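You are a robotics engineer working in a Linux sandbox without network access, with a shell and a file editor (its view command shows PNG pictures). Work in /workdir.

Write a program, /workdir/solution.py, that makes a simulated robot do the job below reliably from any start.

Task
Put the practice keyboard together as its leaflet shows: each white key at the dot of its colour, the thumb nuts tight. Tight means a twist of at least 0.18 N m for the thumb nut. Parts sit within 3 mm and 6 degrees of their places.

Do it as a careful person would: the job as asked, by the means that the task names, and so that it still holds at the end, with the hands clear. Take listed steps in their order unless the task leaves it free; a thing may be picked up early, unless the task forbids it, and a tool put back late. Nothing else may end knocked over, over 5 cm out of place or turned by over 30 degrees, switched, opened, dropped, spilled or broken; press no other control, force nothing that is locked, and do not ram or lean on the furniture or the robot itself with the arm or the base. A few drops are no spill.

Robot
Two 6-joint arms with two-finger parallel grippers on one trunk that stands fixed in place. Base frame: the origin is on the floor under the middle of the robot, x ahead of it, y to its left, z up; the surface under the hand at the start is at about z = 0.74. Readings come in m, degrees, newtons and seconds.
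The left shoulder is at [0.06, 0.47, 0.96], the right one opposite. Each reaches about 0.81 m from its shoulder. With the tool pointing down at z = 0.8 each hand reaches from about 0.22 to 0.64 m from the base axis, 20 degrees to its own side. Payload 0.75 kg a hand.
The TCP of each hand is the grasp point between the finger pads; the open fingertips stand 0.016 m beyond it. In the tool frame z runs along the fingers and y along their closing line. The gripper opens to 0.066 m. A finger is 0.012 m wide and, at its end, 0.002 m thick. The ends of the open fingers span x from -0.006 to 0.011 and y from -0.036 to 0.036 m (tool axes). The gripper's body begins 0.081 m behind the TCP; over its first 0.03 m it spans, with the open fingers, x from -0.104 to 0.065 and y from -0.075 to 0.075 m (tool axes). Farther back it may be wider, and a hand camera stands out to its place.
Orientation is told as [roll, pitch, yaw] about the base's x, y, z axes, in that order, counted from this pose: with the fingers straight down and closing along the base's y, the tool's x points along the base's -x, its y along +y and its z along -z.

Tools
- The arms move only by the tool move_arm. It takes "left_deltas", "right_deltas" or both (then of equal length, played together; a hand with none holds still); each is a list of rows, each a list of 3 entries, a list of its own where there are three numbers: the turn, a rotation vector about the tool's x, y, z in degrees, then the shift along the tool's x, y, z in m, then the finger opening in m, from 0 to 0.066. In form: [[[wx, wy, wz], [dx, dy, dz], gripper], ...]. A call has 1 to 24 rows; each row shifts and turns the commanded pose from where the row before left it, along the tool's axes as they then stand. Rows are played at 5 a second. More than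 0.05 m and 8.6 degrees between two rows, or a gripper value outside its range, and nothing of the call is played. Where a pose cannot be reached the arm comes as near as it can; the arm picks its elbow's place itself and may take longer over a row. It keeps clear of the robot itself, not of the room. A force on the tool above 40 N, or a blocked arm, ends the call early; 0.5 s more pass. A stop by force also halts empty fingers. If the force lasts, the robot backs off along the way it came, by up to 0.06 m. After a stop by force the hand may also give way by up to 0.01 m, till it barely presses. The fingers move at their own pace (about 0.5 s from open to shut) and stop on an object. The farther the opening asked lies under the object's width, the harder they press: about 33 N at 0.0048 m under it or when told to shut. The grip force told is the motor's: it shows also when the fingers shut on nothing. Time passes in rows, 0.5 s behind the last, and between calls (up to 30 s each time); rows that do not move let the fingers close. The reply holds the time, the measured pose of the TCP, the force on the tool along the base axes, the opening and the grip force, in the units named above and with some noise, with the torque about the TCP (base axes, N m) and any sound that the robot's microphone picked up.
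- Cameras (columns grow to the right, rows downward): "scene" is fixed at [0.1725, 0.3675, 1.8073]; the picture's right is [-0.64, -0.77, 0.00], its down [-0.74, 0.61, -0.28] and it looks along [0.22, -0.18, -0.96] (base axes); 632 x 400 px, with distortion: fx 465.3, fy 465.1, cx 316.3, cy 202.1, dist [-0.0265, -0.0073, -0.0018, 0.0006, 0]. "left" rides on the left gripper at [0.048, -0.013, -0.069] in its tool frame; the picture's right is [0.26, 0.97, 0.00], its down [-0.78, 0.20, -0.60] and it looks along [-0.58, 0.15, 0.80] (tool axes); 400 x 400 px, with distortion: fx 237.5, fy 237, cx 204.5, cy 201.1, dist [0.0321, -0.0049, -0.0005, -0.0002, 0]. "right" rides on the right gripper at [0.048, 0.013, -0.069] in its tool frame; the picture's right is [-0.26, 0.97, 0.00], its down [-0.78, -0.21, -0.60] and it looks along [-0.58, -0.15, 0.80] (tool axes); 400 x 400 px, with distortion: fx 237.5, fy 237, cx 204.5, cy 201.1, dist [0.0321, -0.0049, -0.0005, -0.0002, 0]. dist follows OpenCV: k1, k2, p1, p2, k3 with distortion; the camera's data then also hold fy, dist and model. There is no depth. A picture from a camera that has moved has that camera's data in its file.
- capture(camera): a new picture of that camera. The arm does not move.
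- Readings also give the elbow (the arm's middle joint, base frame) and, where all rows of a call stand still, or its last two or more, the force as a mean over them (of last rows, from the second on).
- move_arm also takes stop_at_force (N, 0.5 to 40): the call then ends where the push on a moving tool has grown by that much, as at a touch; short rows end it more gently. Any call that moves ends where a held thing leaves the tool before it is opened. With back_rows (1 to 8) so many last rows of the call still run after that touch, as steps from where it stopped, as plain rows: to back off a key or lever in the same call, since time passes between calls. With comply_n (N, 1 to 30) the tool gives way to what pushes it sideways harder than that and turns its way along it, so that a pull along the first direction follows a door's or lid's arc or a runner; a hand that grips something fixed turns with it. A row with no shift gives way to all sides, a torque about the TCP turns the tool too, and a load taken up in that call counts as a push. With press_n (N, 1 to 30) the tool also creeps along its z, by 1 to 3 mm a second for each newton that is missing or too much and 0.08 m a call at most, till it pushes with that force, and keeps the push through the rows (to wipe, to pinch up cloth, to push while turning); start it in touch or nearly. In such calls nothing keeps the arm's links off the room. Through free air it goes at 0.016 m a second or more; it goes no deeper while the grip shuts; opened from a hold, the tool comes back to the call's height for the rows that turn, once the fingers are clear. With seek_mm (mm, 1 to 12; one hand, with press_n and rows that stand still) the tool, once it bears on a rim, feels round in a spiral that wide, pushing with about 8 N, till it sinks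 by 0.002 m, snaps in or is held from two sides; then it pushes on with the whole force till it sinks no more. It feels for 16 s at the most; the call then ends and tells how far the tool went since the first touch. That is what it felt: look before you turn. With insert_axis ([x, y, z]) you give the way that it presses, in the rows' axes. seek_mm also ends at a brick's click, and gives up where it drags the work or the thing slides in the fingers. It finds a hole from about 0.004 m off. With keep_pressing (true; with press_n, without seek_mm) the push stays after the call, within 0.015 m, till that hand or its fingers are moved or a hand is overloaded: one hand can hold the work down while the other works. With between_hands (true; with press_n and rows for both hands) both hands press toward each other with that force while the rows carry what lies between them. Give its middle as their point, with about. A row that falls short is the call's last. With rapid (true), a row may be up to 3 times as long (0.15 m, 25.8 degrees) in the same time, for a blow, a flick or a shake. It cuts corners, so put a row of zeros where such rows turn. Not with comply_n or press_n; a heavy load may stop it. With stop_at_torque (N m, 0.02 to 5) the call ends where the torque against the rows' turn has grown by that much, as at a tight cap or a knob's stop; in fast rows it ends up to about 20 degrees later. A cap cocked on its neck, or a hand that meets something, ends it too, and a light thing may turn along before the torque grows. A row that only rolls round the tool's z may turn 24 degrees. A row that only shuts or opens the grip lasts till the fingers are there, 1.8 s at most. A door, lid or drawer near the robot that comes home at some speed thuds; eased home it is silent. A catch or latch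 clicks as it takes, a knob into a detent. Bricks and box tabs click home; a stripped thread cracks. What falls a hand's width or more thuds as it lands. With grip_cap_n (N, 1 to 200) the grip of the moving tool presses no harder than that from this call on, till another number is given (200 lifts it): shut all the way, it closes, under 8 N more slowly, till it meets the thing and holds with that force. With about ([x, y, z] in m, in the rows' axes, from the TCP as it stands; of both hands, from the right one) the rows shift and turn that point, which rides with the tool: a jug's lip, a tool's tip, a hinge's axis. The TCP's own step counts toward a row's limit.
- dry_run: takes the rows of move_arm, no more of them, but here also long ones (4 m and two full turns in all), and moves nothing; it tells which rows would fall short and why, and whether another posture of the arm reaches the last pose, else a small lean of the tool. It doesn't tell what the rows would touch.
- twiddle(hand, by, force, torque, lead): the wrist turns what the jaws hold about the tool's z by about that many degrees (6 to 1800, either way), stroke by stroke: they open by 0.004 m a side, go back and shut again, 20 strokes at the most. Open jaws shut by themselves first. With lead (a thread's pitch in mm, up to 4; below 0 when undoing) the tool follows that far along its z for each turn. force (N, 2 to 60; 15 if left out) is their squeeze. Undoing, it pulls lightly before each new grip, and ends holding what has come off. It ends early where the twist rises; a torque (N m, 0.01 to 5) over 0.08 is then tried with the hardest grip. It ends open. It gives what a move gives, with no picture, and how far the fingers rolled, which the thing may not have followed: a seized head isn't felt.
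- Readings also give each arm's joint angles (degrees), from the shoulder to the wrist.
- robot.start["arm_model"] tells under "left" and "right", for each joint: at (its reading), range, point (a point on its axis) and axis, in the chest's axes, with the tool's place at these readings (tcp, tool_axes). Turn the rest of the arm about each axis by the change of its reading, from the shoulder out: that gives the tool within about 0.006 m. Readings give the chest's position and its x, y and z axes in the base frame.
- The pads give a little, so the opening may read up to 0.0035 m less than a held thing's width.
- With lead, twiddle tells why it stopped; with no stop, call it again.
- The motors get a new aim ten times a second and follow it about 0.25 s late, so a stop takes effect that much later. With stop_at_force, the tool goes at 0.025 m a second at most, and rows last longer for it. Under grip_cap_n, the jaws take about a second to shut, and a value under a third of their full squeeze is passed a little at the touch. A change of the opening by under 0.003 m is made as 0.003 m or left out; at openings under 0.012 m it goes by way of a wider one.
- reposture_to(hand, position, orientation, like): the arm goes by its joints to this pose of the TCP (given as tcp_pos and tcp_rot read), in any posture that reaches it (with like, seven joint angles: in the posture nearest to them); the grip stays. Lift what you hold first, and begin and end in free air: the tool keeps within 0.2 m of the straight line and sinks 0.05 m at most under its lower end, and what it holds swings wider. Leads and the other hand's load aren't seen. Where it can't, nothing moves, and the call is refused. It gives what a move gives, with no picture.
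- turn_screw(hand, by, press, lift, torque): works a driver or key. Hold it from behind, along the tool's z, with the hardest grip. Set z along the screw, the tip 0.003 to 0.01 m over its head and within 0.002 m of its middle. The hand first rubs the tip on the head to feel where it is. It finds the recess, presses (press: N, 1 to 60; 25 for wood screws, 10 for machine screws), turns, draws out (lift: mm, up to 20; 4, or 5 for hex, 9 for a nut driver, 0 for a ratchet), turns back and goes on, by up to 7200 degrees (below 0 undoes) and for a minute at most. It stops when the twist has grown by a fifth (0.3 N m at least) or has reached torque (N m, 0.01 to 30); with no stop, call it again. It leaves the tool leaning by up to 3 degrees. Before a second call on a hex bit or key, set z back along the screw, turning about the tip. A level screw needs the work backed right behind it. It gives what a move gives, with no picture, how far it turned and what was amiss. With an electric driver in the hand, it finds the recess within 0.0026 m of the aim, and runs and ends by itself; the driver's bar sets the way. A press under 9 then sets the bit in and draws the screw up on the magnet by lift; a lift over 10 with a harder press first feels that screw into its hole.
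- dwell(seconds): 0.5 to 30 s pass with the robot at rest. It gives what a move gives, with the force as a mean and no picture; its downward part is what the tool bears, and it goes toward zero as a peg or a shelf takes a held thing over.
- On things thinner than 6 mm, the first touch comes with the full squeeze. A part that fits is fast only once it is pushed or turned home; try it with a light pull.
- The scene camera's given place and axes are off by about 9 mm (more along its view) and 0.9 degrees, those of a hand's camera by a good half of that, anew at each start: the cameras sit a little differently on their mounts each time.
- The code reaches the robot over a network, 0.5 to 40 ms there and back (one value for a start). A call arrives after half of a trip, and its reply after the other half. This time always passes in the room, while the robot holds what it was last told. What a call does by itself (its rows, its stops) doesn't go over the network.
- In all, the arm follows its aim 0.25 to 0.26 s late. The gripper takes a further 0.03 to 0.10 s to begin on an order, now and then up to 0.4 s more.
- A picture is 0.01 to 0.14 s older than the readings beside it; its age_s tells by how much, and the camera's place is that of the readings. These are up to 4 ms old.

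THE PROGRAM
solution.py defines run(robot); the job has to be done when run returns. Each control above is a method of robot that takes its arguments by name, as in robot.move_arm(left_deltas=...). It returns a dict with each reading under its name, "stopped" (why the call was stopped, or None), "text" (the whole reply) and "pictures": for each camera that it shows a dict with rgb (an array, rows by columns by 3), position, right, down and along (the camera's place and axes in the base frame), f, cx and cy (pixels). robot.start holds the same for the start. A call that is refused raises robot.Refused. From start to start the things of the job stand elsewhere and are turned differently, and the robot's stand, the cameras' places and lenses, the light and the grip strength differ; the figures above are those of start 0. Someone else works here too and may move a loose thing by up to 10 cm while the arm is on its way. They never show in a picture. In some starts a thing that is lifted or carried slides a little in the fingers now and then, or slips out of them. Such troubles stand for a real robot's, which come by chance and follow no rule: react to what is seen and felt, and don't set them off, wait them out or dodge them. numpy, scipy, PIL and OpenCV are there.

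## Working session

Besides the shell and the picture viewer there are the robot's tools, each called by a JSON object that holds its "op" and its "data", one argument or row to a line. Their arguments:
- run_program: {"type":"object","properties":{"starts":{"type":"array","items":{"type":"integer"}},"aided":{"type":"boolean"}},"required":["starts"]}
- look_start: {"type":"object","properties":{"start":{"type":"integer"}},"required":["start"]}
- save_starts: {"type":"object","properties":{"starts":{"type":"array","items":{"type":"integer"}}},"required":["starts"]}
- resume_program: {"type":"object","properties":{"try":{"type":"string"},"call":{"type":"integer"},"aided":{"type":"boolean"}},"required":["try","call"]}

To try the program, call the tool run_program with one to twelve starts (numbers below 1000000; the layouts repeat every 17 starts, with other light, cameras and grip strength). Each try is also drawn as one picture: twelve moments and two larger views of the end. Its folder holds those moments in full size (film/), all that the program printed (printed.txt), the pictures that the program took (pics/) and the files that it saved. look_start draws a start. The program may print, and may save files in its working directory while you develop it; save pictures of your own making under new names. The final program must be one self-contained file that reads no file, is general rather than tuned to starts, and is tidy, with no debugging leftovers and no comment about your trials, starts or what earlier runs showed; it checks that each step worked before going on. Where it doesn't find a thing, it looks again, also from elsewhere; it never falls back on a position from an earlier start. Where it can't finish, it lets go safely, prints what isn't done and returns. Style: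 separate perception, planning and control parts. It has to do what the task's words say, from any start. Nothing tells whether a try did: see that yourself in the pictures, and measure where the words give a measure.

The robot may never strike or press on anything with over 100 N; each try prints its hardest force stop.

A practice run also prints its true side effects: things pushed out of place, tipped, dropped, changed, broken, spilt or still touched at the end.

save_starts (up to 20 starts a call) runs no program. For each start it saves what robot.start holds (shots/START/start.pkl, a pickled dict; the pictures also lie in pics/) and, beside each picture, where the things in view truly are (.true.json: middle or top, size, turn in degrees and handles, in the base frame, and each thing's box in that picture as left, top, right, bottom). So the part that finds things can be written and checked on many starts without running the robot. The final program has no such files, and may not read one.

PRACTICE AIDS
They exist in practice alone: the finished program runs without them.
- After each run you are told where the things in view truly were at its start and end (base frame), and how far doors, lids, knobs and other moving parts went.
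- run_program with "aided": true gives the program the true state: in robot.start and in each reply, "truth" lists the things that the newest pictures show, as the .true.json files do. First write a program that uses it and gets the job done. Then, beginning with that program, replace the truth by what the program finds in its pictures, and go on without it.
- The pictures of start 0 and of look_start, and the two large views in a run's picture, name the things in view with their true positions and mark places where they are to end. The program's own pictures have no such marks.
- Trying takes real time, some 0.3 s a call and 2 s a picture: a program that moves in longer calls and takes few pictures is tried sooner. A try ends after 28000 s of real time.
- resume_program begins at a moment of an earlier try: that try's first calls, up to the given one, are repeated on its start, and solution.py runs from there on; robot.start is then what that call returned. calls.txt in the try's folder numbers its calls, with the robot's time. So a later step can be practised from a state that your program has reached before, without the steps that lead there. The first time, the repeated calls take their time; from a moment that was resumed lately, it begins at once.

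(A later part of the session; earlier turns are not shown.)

{"op": "run_program", "data": {
  "starts": [714,715,716,717,718,719,720,721,722,723,724,725]
}}

```text
start 714: the program ran to its end; ended at 1709 s after 940 calls; force stops 0; side effects: none; picture: runs/043_start714/film.png
truly, at the start (base frame, m): key bed middle [0.427, 0.189, 0.791], turned -90.0 degrees; do key middle [0.436, 0.516, 0.758], turned -90.0 degrees; re key middle [0.436, 0.387, 0.758], turned -90.0 degrees; mi key middle [0.435, 0.602, 0.758], turned -90.0 degrees; fa key middle [0.436, 0.344, 0.758], turned -90.0 degrees; sol key middle [0.436, 0.473, 0.758], turned -90.0 degrees; la key middle [0.436, 0.559, 0.758], turned -90.0 degrees; si key middle [0.436, 0.43, 0.758], turned -90.0 degrees; sharp key middle [0.451, 0.037, 0.763], turned -90.0 degrees; sharp key middle [0.451, -0.002, 0.763], turned -90.0 degrees; sharp key middle [0.451, -0.041, 0.763], turned -90.0 degrees; sharp key middle [0.522, -0.08, 0.763], turned -81.0 degrees; sharp key middle [0.451, -0.119, 0.763], turned -90.0 degrees; cheek block middle [0.438, -0.167, 0.767], turned -90.0 degrees; cheek block middle [0.317, -0.216, 0.767], turned -90.0 degrees; key stop rail middle [0.237, 0.36, 0.757], turned 86.0 degrees
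truly, at the end (base frame, m): key bed middle [0.427, 0.187, 0.791], turned -90.0 degrees; do key middle [0.438, 0.257, 0.785], turned -90.0 degrees; re key middle [0.437, 0.234, 0.785], turned -90.0 degrees; mi key middle [0.437, 0.21, 0.785], turned -90.0 degrees; fa key middle [0.437, 0.187, 0.785], turned -90.0 degrees; sol key middle [0.437, 0.163, 0.785], turned -90.0 degrees; la key middle [0.438, 0.14, 0.785], turned -90.0 degrees; si key middle [0.437, 0.117, 0.785], turned -90.0 degrees; sharp key middle [0.461, 0.248, 0.79], turned -90.0 degrees; sharp key middle [0.461, 0.22, 0.79], turned -90.0 degrees; sharp key middle [0.46, 0.178, 0.79], turned -90.0 degrees; sharp key middle [0.461, 0.124, 0.79], turned -90.0 degrees; sharp key middle [0.461, 0.151, 0.79], turned -90.0 degrees; cheek block middle [0.437, 0.089, 0.784], turned -90.0 degrees; cheek block middle [0.437, 0.284, 0.784], turned -90.0 degrees; key stop rail middle [0.478, 0.186, 0.81], turned 90.0 degrees
Hitch: the do is not where it was.
Hitch: the left arm did not get through.
A nut holds against 0.38 N m, and is seen 0.9 mm from its place.
A nut holds against 0.42 N m, and is seen 1.1 mm from its place.
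The keyboard is put together, and both nuts are tight.

start 715: the program ran to its end; ended at 1678 s after 901 calls; force stops 0; side effects: none; picture: runs/043_start715/film.png
truly, at the start (base frame, m): key bed middle [0.43, 0.1, 0.791], turned -90.0 degrees; do key middle [0.44, 0.427, 0.758], turned -90.0 degrees; re key middle [0.44, 0.298, 0.758], turned -90.0 degrees; mi key middle [0.481, 0.516, 0.758], turned 84.0 degrees; fa key middle [0.44, 0.255, 0.758], turned -90.0 degrees; sol key middle [0.44, 0.384, 0.758], turned -90.0 degrees; la key middle [0.44, 0.47, 0.758], turned -90.0 degrees; si key middle [0.44, 0.341, 0.758], turned -90.0 degrees; sharp key middle [0.515, -0.052, 0.763], turned -97.0 degrees; sharp key middle [0.453, -0.091, 0.763], turned -90.0 degrees; sharp key middle [0.489, -0.133, 0.763], turned 84.0 degrees; sharp key middle [0.453, -0.169, 0.763], turned -90.0 degrees; sharp key middle [0.453, -0.208, 0.763], turned -90.0 degrees; cheek block middle [0.44, -0.256, 0.767], turned -90.0 degrees; cheek block middle [0.311, -0.32, 0.767], turned -94.0 degrees; key stop rail middle [0.265, 0.239, 0.757], turned -94.0 degrees
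truly, at the end (base frame, m): key bed middle [0.431, 0.099, 0.791], turned -89.0 degrees; do key middle [0.44, 0.17, 0.785], turned -90.0 degrees; re key middle [0.441, 0.146, 0.785], turned -90.0 degrees; mi key middle [0.441, 0.122, 0.785], turned -89.0 degrees; fa key middle [0.442, 0.099, 0.785], turned -90.0 degrees; sol key middle [0.442, 0.075, 0.785], turned -89.0 degrees; la key middle [0.441, 0.052, 0.785], turned -90.0 degrees; si key middle [0.442, 0.028, 0.785], turned -89.0 degrees; sharp key middle [0.463, 0.16, 0.79], turned -90.0 degrees; sharp key middle [0.464, 0.064, 0.79], turned -89.0 degrees; sharp key middle [0.465, 0.037, 0.79], turned -90.0 degrees; sharp key middle [0.464, 0.091, 0.79], turned -90.0 degrees; sharp key middle [0.464, 0.132, 0.79], turned -89.0 degrees; cheek block middle [0.442, 0.001, 0.784], turned -89.0 degrees; cheek block middle [0.44, 0.196, 0.784], turned -90.0 degrees; key stop rail middle [0.482, 0.1, 0.81], turned -89.0 degrees
Hitch: the re is not where it was.
A nut holds against 0.35 N m, and is seen 1.6 mm from its place.
A nut holds against 0.47 N m, and is seen 1.2 mm from its place.
The keyboard is put together, and both nuts are tight.

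start 716: the program ran to its end; ended at 2420 s after 1164 calls; force stops 0; side effects: none; picture: runs/043_start716/film.png
truly, at the start (base frame, m): key bed middle [0.531, 0.067, 0.791], turned -88.0 degrees; do key middle [0.53, 0.395, 0.758], turned -88.0 degrees; re key middle [0.535, 0.266, 0.758], turned -88.0 degrees; mi key middle [0.596, 0.495, 0.758], turned -99.0 degrees; fa key middle [0.536, 0.223, 0.758], turned -88.0 degrees; sol key middle [0.532, 0.352, 0.758], turned -88.0 degrees; la key middle [0.529, 0.438, 0.758], turned -88.0 degrees; si key middle [0.533, 0.309, 0.758], turned -88.0 degrees; sharp key middle [0.599, -0.085, 0.763], turned 93.0 degrees; sharp key middle [0.56, -0.123, 0.763], turned -88.0 degrees; sharp key middle [0.562, -0.162, 0.763], turned -88.0 degrees; sharp key middle [0.553, -0.192, 0.763], turned 95.0 degrees; sharp key middle [0.564, -0.24, 0.763], turned -88.0 degrees; cheek block middle [0.553, -0.288, 0.767], turned -88.0 degrees; cheek block middle [0.555, -0.341, 0.767], turned -88.0 degrees; key stop rail middle [0.32, 0.289, 0.757], turned -84.0 degrees
truly, at the end (base frame, m): key bed middle [0.535, 0.067, 0.791], turned -88.0 degrees; do key middle [0.543, 0.138, 0.785], turned -88.0 degrees; re key middle [0.544, 0.114, 0.785], turned -88.0 degrees; mi key middle [0.545, 0.091, 0.785], turned -88.0 degrees; fa key middle [0.545, 0.067, 0.785], turned -88.0 degrees; sol key middle [0.546, 0.044, 0.785], turned -88.0 degrees; la key middle [0.547, 0.02, 0.785], turned -88.0 degrees; si key middle [0.547, -0.003, 0.785], turned -88.0 degrees; sharp key middle [0.571, 0.006, 0.79], turned -88.0 degrees; sharp key middle [0.569, 0.033, 0.79], turned -88.0 degrees; sharp key middle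 [0.568, 0.059, 0.79], turned -88.0 degrees; sharp key middle [0.565, 0.129, 0.79], turned -88.0 degrees; sharp key middle [0.567, 0.101, 0.79], turned -88.0 degrees; cheek block middle [0.548, -0.031, 0.784], turned -88.0 degrees; cheek block middle [0.542, 0.164, 0.784], turned -88.0 degrees; key stop rail middle [0.585, 0.069, 0.81], turned -88.0 degrees
A nut holds against 0.40 N m, and is seen 0.8 mm from its place.
A nut holds against 0.45 N m, and is seen 1.3 mm from its place.
The keyboard is put together, and both nuts are tight.

start 717: the program ran to its end; ended at 1988 s after 904 calls; force stops 0; side effects: none; picture: runs/043_start717/film.png
truly, at the start (base frame, m): key bed middle [0.448, -0.048, 0.791], turned -92.0 degrees; do key middle [0.468, 0.279, 0.758], turned -92.0 degrees; re key middle [0.464, 0.15, 0.758], turned -92.0 degrees; mi key middle [0.47, 0.365, 0.758], turned -92.0 degrees; fa key middle [0.463, 0.107, 0.758], turned -92.0 degrees; sol key middle [0.466, 0.236, 0.758], turned -92.0 degrees; la key middle [0.446, 0.327, 0.758], turned -90.0 degrees; si key middle [0.465, 0.193, 0.758], turned -92.0 degrees; sharp key middle [0.467, -0.2, 0.763], turned -92.0 degrees; sharp key middle [0.466, -0.239, 0.763], turned -92.0 degrees; sharp key middle [0.465, -0.278, 0.763], turned -92.0 degrees; sharp key middle [0.463, -0.317, 0.763], turned -92.0 degrees; sharp key middle [0.462, -0.356, 0.763], turned -92.0 degrees; cheek block middle [0.421, -0.407, 0.767], turned 90.0 degrees; cheek block middle [0.446, -0.457, 0.767], turned -92.0 degrees; key stop rail middle [0.245, 0.185, 0.757], turned -97.0 degrees
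truly, at the end (base frame, m): key bed middle [0.443, -0.043, 0.791], turned -90.0 degrees; do key middle [0.455, 0.028, 0.785], turned -90.0 degrees; re key middle [0.456, -0.003, 0.808], turned -97.0 degrees; mi key middle [0.454, -0.02, 0.785], turned -90.0 degrees; fa key middle [0.454, -0.043, 0.785], turned -90.0 degrees; sol key middle [0.454, -0.067, 0.785], turned -90.0 degrees; la key middle [0.454, -0.09, 0.785], turned -90.0 degrees; si key middle [0.454, -0.113, 0.785], turned -91.0 degrees; sharp key middle [0.467, -0.2, 0.763], turned -92.0 degrees; sharp key middle [0.466, -0.239, 0.763], turned -92.0 degrees; sharp key middle [0.27, -0.193, 0.763], turned -1.0 degrees; sharp key middle [0.478, 0.018, 0.79], turned -90.0 degrees; sharp key middle [0.462, -0.356, 0.763], turned -92.0 degrees; cheek block middle [0.421, -0.407, 0.767], turned 90.0 degrees; cheek block middle [0.446, -0.457, 0.767], turned -92.0 degrees; key stop rail middle [0.245, 0.185, 0.757], turned -97.0 degrees
Hitch: the si is not where it was.
Hitch: the sharp is not in its seat.
Hitch: the sharp does not go down.
Hitch: the sharp is not where it was.
Hitch: the sharp is not in its seat.
Hitch: the sharp does not find its pin.
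Hitch: the sharp is not where it was.
Hitch: the sharp is not where it was.
Hitch: the sharp is not where it was.
Hitch: the sharp is not where it was.
Hitch: the sharp is not where it was.
Hitch: the sharp is not where it was.
Not done: seat the re, fit the sharp, fit the sharp, fit the sharp, fit the sharp, fit the sharp, fit the cheek, fit the cheek, fit the rail, fit the nut, fit the nut.

start 718: the program ran to its end; ended at 1833 s after 1006 calls; force stops 0; side effects: none; picture: runs/043_start718/film.png
truly, at the start (base frame, m): key bed middle [0.443, -0.01, 0.791], turned -92.0 degrees; do key middle [0.462, 0.317, 0.758], turned -92.0 degrees; re key middle [0.459, 0.188, 0.758], turned -92.0 degrees; mi key middle [0.465, 0.403, 0.758], turned -92.0 degrees; fa key middle [0.458, 0.145, 0.758], turned -92.0 degrees; sol key middle [0.461, 0.274, 0.758], turned -92.0 degrees; la key middle [0.464, 0.36, 0.758], turned -92.0 degrees; si key middle [0.46, 0.231, 0.758], turned -92.0 degrees; sharp key middle [0.462, -0.162, 0.763], turned -92.0 degrees; sharp key middle [0.461, -0.201, 0.763], turned -92.0 degrees; sharp key middle [0.46, -0.24, 0.763], turned -92.0 degrees; sharp key middle [0.496, -0.275, 0.763], turned -87.0 degrees; sharp key middle [0.458, -0.318, 0.763], turned -92.0 degrees; cheek block middle [0.443, -0.366, 0.767], turned -92.0 degrees; cheek block middle [0.442, -0.419, 0.767], turned -92.0 degrees; key stop rail middle [0.224, -0.014, 0.756], turned 96.0 degrees
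truly, at the end (base frame, m): key bed middle [0.444, -0.009, 0.791], turned -92.0 degrees; do key middle [0.457, 0.061, 0.785], turned -92.0 degrees; re key middle [0.457, 0.037, 0.785], turned -92.0 degrees; mi key middle [0.456, 0.013, 0.785], turned -91.0 degrees; fa key middle [0.454, -0.01, 0.785], turned -92.0 degrees; sol key middle [0.454, -0.033, 0.785], turned -92.0 degrees; la key middle [0.453, -0.056, 0.785], turned -92.0 degrees; si key middle [0.453, -0.08, 0.785], turned -92.0 degrees; sharp key middle [0.477, -0.046, 0.79], turned -92.0 degrees; sharp key middle [0.477, -0.019, 0.79], turned -92.0 degrees; sharp key middle [0.479, 0.05, 0.79], turned -92.0 degrees; sharp key middle [0.476, -0.073, 0.79], turned -92.0 degrees; sharp key middle [0.479, 0.022, 0.79], turned -92.0 degrees; cheek block middle [0.452, -0.107, 0.784], turned -92.0 degrees; cheek block middle [0.457, 0.088, 0.784], turned -92.0 degrees; key stop rail middle [0.494, -0.011, 0.81], turned 88.0 degrees
Hitch: the re has slipped.
Hitch: the left arm did not get through.
Hitch: the cheek does not go down.
A nut holds against 0.40 N m, and is seen 1.1 mm from its place.
A nut holds against 0.42 N m, and is seen 1.2 mm from its place.
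The keyboard is put together, and both nuts are tight.

start 719: the program ran to its end; ended at 1694 s after 905 calls; force stops 0; side effects: none; picture: runs/043_start719/film.png
truly, at the start (base frame, m): key bed middle [0.43, 0.1, 0.791], turned -90.0 degrees; do key middle [0.44, 0.427, 0.758], turned -90.0 degrees; re key middle [0.44, 0.298, 0.758], turned -90.0 degrees; mi key middle [0.44, 0.513, 0.758], turned -90.0 degrees; fa key middle [0.44, 0.255, 0.758], turned -90.0 degrees; sol key middle [0.44, 0.384, 0.758], turned -90.0 degrees; la key middle [0.44, 0.47, 0.758], turned -90.0 degrees; si key middle [0.44, 0.341, 0.758], turned -90.0 degrees; sharp key middle [0.453, -0.052, 0.763], turned -90.0 degrees; sharp key middle [0.453, -0.091, 0.763], turned -90.0 degrees; sharp key middle [0.453, -0.13, 0.763], turned -90.0 degrees; sharp key middle [0.453, -0.169, 0.763], turned -90.0 degrees; sharp key middle [0.453, -0.208, 0.763], turned -90.0 degrees; cheek block middle [0.265, -0.279, 0.767], turned 2.0 degrees; cheek block middle [0.44, -0.309, 0.767], turned -90.0 degrees; key stop rail middle [0.262, 0.352, 0.757], turned 93.0 degrees
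truly, at the end (base frame, m): key bed middle [0.431, 0.1, 0.791], turned -90.0 degrees; do key middle [0.441, 0.17, 0.785], turned -90.0 degrees; re key middle [0.44, 0.146, 0.785], turned -90.0 degrees; mi key middle [0.441, 0.123, 0.785], turned -90.0 degrees; fa key middle [0.44, 0.099, 0.785], turned -90.0 degrees; sol key middle [0.441, 0.076, 0.785], turned -90.0 degrees; la key middle [0.44, 0.053, 0.785], turned -90.0 degrees; si key middle [0.44, 0.029, 0.785], turned -90.0 degrees; sharp key middle [0.463, 0.161, 0.79], turned -90.0 degrees; sharp key middle [0.464, 0.038, 0.79], turned -90.0 degrees; sharp key middle [0.462, 0.064, 0.79], turned -90.0 degrees; sharp key middle [0.464, 0.091, 0.79], turned -90.0 degrees; sharp key middle [0.463, 0.133, 0.79], turned -90.0 degrees; cheek block middle [0.44, 0.197, 0.784], turned -90.0 degrees; cheek block middle [0.441, 0.002, 0.784], turned -90.0 degrees; key stop rail middle [0.481, 0.099, 0.81], turned 90.0 degrees
Hitch: the fa has slipped.
A nut holds against 0.43 N m, and is seen 0.8 mm from its place.
A nut holds against 0.40 N m, and is seen 1.3 mm from its place.
The keyboard is put together, and both nuts are tight.

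start 720: the program ran to its end; ended at 1667 s after 871 calls; force stops 0; side effects: none; picture: runs/043_start720/film.png
truly, at the start (base frame, m): key bed middle [0.449, 0.056, 0.791], turned -89.0 degrees; do key middle [0.455, 0.383, 0.758], turned -89.0 degrees; re key middle [0.457, 0.254, 0.758], turned -89.0 degrees; mi key middle [0.454, 0.469, 0.758], turned -89.0 degrees; fa key middle [0.457, 0.211, 0.758], turned -89.0 degrees; sol key middle [0.455, 0.34, 0.758], turned -89.0 degrees; la key middle [0.454, 0.426, 0.758], turned -89.0 degrees; si key middle [0.456, 0.297, 0.758], turned -89.0 degrees; sharp key middle [0.474, -0.096, 0.763], turned -89.0 degrees; sharp key middle [0.475, -0.135, 0.763], turned -89.0 degrees; sharp key middle [0.475, -0.174, 0.763], turned -89.0 degrees; sharp key middle [0.476, -0.213, 0.763], turned -89.0 degrees; sharp key middle [0.476, -0.252, 0.763], turned -89.0 degrees; cheek block middle [0.464, -0.3, 0.767], turned -89.0 degrees; cheek block middle [0.465, -0.353, 0.767], turned -89.0 degrees; key stop rail middle [0.288, 0.446, 0.757], turned 110.0 degrees
truly, at the end (base frame, m): key bed middle [0.449, 0.057, 0.791], turned -89.0 degrees; do key middle [0.458, 0.128, 0.785], turned -89.0 degrees; re key middle [0.46, 0.104, 0.785], turned -89.0 degrees; mi key middle [0.459, 0.081, 0.785], turned -89.0 degrees; fa key middle [0.46, 0.057, 0.785], turned -89.0 degrees; sol key middle [0.46, 0.034, 0.785], turned -89.0 degrees; la key middle [0.46, 0.01, 0.785], turned -89.0 degrees; si key middle [0.461, -0.013, 0.785], turned -89.0 degrees; sharp key middle [0.482, -0.004, 0.79], turned -89.0 degrees; sharp key middle [0.483, 0.023, 0.79], turned -89.0 degrees; sharp key middle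 [0.483, 0.049, 0.79], turned -89.0 degrees; sharp key middle [0.482, 0.119, 0.79], turned -89.0 degrees; sharp key middle [0.482, 0.091, 0.79], turned -89.0 degrees; cheek block middle [0.461, -0.041, 0.784], turned -89.0 degrees; cheek block middle [0.457, 0.155, 0.784], turned -89.0 degrees; key stop rail middle [0.5, 0.057, 0.81], turned 91.0 degrees
Hitch: the cheek has slipped.
A nut holds against 0.37 N m, and is seen 0.4 mm from its place.
A nut holds against 0.36 N m, and is seen 1.7 mm from its place.
The keyboard is put together, and both nuts are tight.

start 721: the program ran to its end; ended at 1745 s after 953 calls; force stops 0; side effects: none; picture: runs/043_start721/film.png
truly, at the start (base frame, m): key bed middle [0.446, 0.018, 0.791], turned -99.0 degrees; do key middle [0.561, 0.348, 0.758], turned -92.0 degrees; re key middle [0.557, 0.219, 0.758], turned -92.0 degrees; mi key middle [0.563, 0.434, 0.758], turned -92.0 degrees; fa key middle [0.556, 0.176, 0.758], turned -92.0 degrees; sol key middle [0.56, 0.305, 0.758], turned -92.0 degrees; la key middle [0.562, 0.391, 0.758], turned -92.0 degrees; si key middle [0.558, 0.262, 0.758], turned -92.0 degrees; sharp key middle [0.56, -0.132, 0.763], turned -92.0 degrees; sharp key middle [0.559, -0.171, 0.763], turned -92.0 degrees; sharp key middle [0.558, -0.209, 0.763], turned -92.0 degrees; sharp key middle [0.557, -0.248, 0.763], turned -92.0 degrees; sharp key middle [0.556, -0.287, 0.763], turned -92.0 degrees; cheek block middle [0.541, -0.335, 0.767], turned -92.0 degrees; cheek block middle [0.54, -0.388, 0.767], turned -92.0 degrees; key stop rail middle [0.349, 0.361, 0.757], turned 82.0 degrees
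truly, at the end (base frame, m): key bed middle [0.447, 0.016, 0.791], turned -99.0 degrees; do key middle [0.469, 0.084, 0.785], turned -99.0 degrees; re key middle [0.465, 0.061, 0.785], turned -99.0 degrees; mi key middle [0.461, 0.037, 0.785], turned -99.0 degrees; fa key middle [0.457, 0.015, 0.785], turned -99.0 degrees; sol key middle [0.453, -0.008, 0.785], turned -99.0 degrees; la key middle [0.45, -0.032, 0.785], turned -99.0 degrees; si key middle [0.446, -0.055, 0.785], turned -99.0 degrees; sharp key middle [0.471, -0.05, 0.79], turned -99.0 degrees; sharp key middle [0.474, -0.024, 0.79], turned -99.0 degrees; sharp key middle [0.478, 0.003, 0.79], turned -99.0 degrees; sharp key middle [0.489, 0.071, 0.79], turned -99.0 degrees; sharp key middle [0.484, 0.044, 0.79], turned -100.0 degrees; cheek block middle [0.442, -0.082, 0.784], turned -99.0 degrees; cheek block middle [0.472, 0.111, 0.784], turned -100.0 degrees; key stop rail middle [0.497, 0.008, 0.81], turned 81.0 degrees
Hitch: the sharp has slipped.
A nut holds against 0.28 N m, and is seen 1.3 mm from its place.
A nut holds against 0.35 N m, and is seen 0.7 mm from its place.
The keyboard is put together, and both nuts are tight.

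start 722: the program ran to its end; ended at 1759 s after 942 calls; force stops 0; side effects: none; picture: runs/043_start722/film.png
truly, at the start (base frame, m): key bed middle [0.437, 0.025, 0.791], turned -90.0 degrees; do key middle [0.445, 0.352, 0.758], turned -90.0 degrees; re key middle [0.446, 0.223, 0.758], turned -90.0 degrees; mi key middle [0.444, 0.438, 0.758], turned -90.0 degrees; fa key middle [0.446, 0.18, 0.758], turned -90.0 degrees; sol key middle [0.445, 0.309, 0.758], turned -90.0 degrees; la key middle [0.445, 0.395, 0.758], turned -90.0 degrees; si key middle [0.446, 0.266, 0.758], turned -90.0 degrees; sharp key middle [0.461, -0.127, 0.763], turned -90.0 degrees; sharp key middle [0.452, -0.161, 0.763], turned -89.0 degrees; sharp key middle [0.462, -0.205, 0.763], turned -90.0 degrees; sharp key middle [0.462, -0.244, 0.763], turned -90.0 degrees; sharp key middle [0.463, -0.283, 0.763], turned -90.0 degrees; cheek block middle [0.47, -0.33, 0.767], turned 82.0 degrees; cheek block middle [0.519, -0.392, 0.767], turned 90.0 degrees; key stop rail middle [0.218, 0.097, 0.756], turned -99.0 degrees
truly, at the end (base frame, m): key bed middle [0.437, 0.026, 0.791], turned -89.0 degrees; do key middle [0.447, 0.096, 0.785], turned -89.0 degrees; re key middle [0.448, 0.073, 0.785], turned -89.0 degrees; mi key middle [0.447, 0.049, 0.785], turned -89.0 degrees; fa key middle [0.447, 0.026, 0.785], turned -89.0 degrees; sol key middle [0.447, 0.002, 0.785], turned -89.0 degrees; la key middle [0.448, -0.021, 0.785], turned -89.0 degrees; si key middle [0.449, -0.045, 0.785], turned -89.0 degrees; sharp key middle [0.471, -0.009, 0.79], turned -89.0 degrees; sharp key middle [0.472, 0.018, 0.79], turned -89.0 degrees; sharp key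 middle [0.47, 0.087, 0.79], turned -90.0 degrees; sharp key middle [0.471, 0.059, 0.79], turned -89.0 degrees; sharp key middle [0.471, -0.036, 0.79], turned -90.0 degrees; cheek block middle [0.447, 0.123, 0.784], turned -90.0 degrees; cheek block middle [0.448, -0.072, 0.784], turned -90.0 degrees; key stop rail middle [0.488, 0.026, 0.81], turned -90.0 degrees
Hitch: the fingers do not get down to the re.
A nut holds against 0.39 N m, and is seen 0.1 mm from its place.
A nut holds against 0.45 N m, and is seen 1.6 mm from its place.
The keyboard is put together, and both nuts are tight.

start 723: the program ran to its end; ended at 1566 s after 879 calls; force stops 0; side effects: none; picture: runs/043_start723/film.png
truly, at the start (base frame, m): key bed middle [0.428, -0.013, 0.791], turned -88.0 degrees; do key middle [0.429, 0.314, 0.758], turned -88.0 degrees; re key middle [0.433, 0.185, 0.758], turned -88.0 degrees; mi key middle [0.441, 0.402, 0.758], turned -89.0 degrees; fa key middle [0.434, 0.142, 0.758], turned -88.0 degrees; sol key middle [0.431, 0.271, 0.758], turned -88.0 degrees; la key middle [0.428, 0.357, 0.758], turned -88.0 degrees; si key middle [0.432, 0.228, 0.758], turned -88.0 degrees; sharp key middle [0.456, -0.164, 0.763], turned -88.0 degrees; sharp key middle [0.457, -0.203, 0.763], turned -88.0 degrees; sharp key middle [0.433, -0.242, 0.763], turned -86.0 degrees; sharp key middle [0.459, -0.281, 0.763], turned -88.0 degrees; sharp key middle [0.46, -0.32, 0.763], turned -88.0 degrees; cheek block middle [0.448, -0.369, 0.767], turned -88.0 degrees; cheek block middle [0.45, -0.422, 0.767], turned -88.0 degrees; key stop rail middle [0.25, 0.235, 0.757], turned 103.0 degrees
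truly, at the end (base frame, m): key bed middle [0.429, -0.013, 0.791], turned -88.0 degrees; do key middle [0.437, 0.058, 0.785], turned -88.0 degrees; re key middle [0.438, 0.034, 0.785], turned -88.0 degrees; mi key middle [0.438, 0.011, 0.785], turned -89.0 degrees; fa key middle [0.438, -0.013, 0.785], turned -89.0 degrees; sol key middle [0.44, -0.036, 0.785], turned -89.0 degrees; la key middle [0.441, -0.06, 0.785], turned -89.0 degrees; si key middle [0.441, -0.083, 0.785], turned -89.0 degrees; sharp key middle [0.465, -0.074, 0.79], turned -88.0 degrees; sharp key middle [0.462, -0.021, 0.79], turned -88.0 degrees; sharp key middle [0.463, -0.047, 0.79], turned -89.0 degrees; sharp key middle [0.461, 0.021, 0.79], turned -88.0 degrees; sharp key middle [0.46, 0.049, 0.79], turned -89.0 degrees; cheek block middle [0.441, -0.111, 0.784], turned -88.0 degrees; cheek block middle [0.436, 0.084, 0.784], turned -88.0 degrees; key stop rail middle [0.479, -0.011, 0.81], turned -88.0 degrees
A nut holds against 0.26 N m, and is seen 0.4 mm from its place.
A nut holds against 0.28 N m, and is seen 0.6 mm from its place.
The keyboard is put together, and both nuts are tight.

start 724: the program ran to its end; ended at 1598 s after 869 calls; force stops 0; side effects: none; picture: runs/043_start724/film.png
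truly, at the start (base frame, m): key bed middle [0.415, 0.013, 0.791], turned -90.0 degrees; do key middle [0.425, 0.34, 0.758], turned -90.0 degrees; re key middle [0.425, 0.211, 0.758], turned -90.0 degrees; mi key middle [0.432, 0.429, 0.758], turned 95.0 degrees; fa key middle [0.425, 0.168, 0.758], turned -90.0 degrees; sol key middle [0.425, 0.297, 0.758], turned -90.0 degrees; la key middle [0.425, 0.383, 0.758], turned -90.0 degrees; si key middle [0.425, 0.254, 0.758], turned -90.0 degrees; sharp key middle [0.438, -0.139, 0.763], turned -90.0 degrees; sharp key middle [0.438, -0.178, 0.763], turned -90.0 degrees; sharp key middle [0.438, -0.217, 0.763], turned -90.0 degrees; sharp key middle [0.438, -0.256, 0.763], turned -90.0 degrees; sharp key middle [0.47, -0.308, 0.763], turned 92.0 degrees; cheek block middle [0.425, -0.343, 0.767], turned -90.0 degrees; cheek block middle [0.425, -0.396, 0.767], turned -90.0 degrees; key stop rail middle [0.25, 0.293, 0.757], turned -90.0 degrees
truly, at the end (base frame, m): key bed middle [0.414, 0.011, 0.791], turned -89.0 degrees; do key middle [0.422, 0.082, 0.785], turned -89.0 degrees; re key middle [0.423, 0.058, 0.785], turned -89.0 degrees; mi key middle [0.423, 0.035, 0.785], turned -88.0 degrees; fa key middle [0.423, 0.011, 0.785], turned -88.0 degrees; sol key middle [0.425, -0.012, 0.785], turned -89.0 degrees; la key middle [0.425, -0.035, 0.785], turned -89.0 degrees; si key middle [0.426, -0.059, 0.785], turned -89.0 degrees; sharp key middle [0.449, -0.023, 0.79], turned -89.0 degrees; sharp key middle [0.447, 0.004, 0.79], turned -89.0 degrees; sharp key middle [0.448, 0.045, 0.79], turned -89.0 degrees; sharp key middle [0.446, 0.073, 0.79], turned -88.0 degrees; sharp key middle [0.449, -0.05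, 0.79], turned -89.0 degrees; cheek block middle [0.426, -0.087, 0.784], turned -89.0 degrees; cheek block middle [0.421, 0.109, 0.784], turned -89.0 degrees; key stop rail middle [0.464, 0.013, 0.81], turned -89.0 degrees
Hitch: the fingers did not close on the do.
A nut holds against 0.35 N m, and is seen 1.1 mm from its place.
A nut holds against 0.34 N m, and is seen 2.0 mm from its place.
The keyboard is put together, and both nuts are tight.

start 725: the program ran to its end; ended at 1752 s after 915 calls; force stops 0; side effects: none; picture: runs/043_start725/film.png
truly, at the start (base frame, m): key bed middle [0.435, 0.044, 0.791], turned -90.0 degrees; do key middle [0.442, 0.371, 0.758], turned -90.0 degrees; re key middle [0.443, 0.242, 0.758], turned -90.0 degrees; mi key middle [0.559, 0.509, 0.751], turned -91.0 degrees; fa key middle [0.444, 0.199, 0.758], turned -90.0 degrees; sol key middle [0.443, 0.328, 0.758], turned -90.0 degrees; la key middle [0.442, 0.414, 0.758], turned -90.0 degrees; si key middle [0.443, 0.285, 0.758], turned -90.0 degrees; sharp key middle [0.459, -0.108, 0.763], turned -90.0 degrees; sharp key middle [0.459, -0.147, 0.763], turned -90.0 degrees; sharp key middle [0.46, -0.186, 0.763], turned -90.0 degrees; sharp key middle [0.46, -0.225, 0.763], turned -90.0 degrees; sharp key middle [0.46, -0.264, 0.763], turned -90.0 degrees; cheek block middle [0.311, -0.293, 0.767], turned 180.0 degrees; cheek block middle [0.536, -0.376, 0.767], turned -95.0 degrees; key stop rail middle [0.268, 0.322, 0.757], turned -90.0 degrees
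truly, at the end (base frame, m): key bed middle [0.436, 0.045, 0.791], turned -89.0 degrees; do key middle [0.446, 0.115, 0.785], turned -89.0 degrees; re key middle [0.445, 0.092, 0.785], turned -89.0 degrees; mi key middle [0.445, 0.069, 0.785], turned -89.0 degrees; fa key middle [0.445, 0.045, 0.785], turned -89.0 degrees; sol key middle [0.446, 0.021, 0.785], turned -89.0 degrees; la key middle [0.446, -0.002, 0.785], turned -89.0 degrees; si key middle [0.448, -0.026, 0.785], turned -89.0 degrees; sharp key middle [0.471, -0.017, 0.79], turned -89.0 degrees; sharp key middle [0.469, 0.01, 0.79], turned -89.0 degrees; sharp key middle [0.468, 0.078, 0.79], turned -89.0 degrees; sharp key middle [0.468, 0.106, 0.79], turned -89.0 degrees; sharp key middle [0.469, 0.037, 0.79], turned -89.0 degrees; cheek block middle [0.444, 0.143, 0.784], turned -89.0 degrees; cheek block middle [0.448, -0.053, 0.784], turned -89.0 degrees; key stop rail middle [0.486, 0.045, 0.81], turned -89.0 degrees
A nut holds against 0.29 N m, and is seen 0.6 mm from its place.
A nut holds against 0.30 N m, and is seen 1.1 mm from its place.
The keyboard is put together, and both nuts are tight.
```

```bash
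cd /workdir
ls runs/043_start717 runs/043_start717/pics | head -30; ls runs/043_start717/pics | wc -l; wc -l runs/043_start717/calls.txt; sed -n 1,5p runs/043_start717/calls.txt
```

```text
runs/043_start717:
calls.txt
film
film.png
pics
printed.txt
solution.py

runs/043_start717/pics:
000_left.json
000_left.png
000_right.json
000_right.png
000_scene.json
000_scene.png
005_left.json
005_left.png
007_left.json
007_left.png
010_left.json
010_left.png
012_left.json
012_left.png
014_left.json
014_left.png
017_left.json
017_left.png
019_left.json
019_left.png
021_left.json
642
904 runs/043_start717/calls.txt
1 2.0 s move_arm
2 7.3 s move_arm
3 8.6 s move_arm
4 8.6 s capture
5 11.0 s move_arm
```

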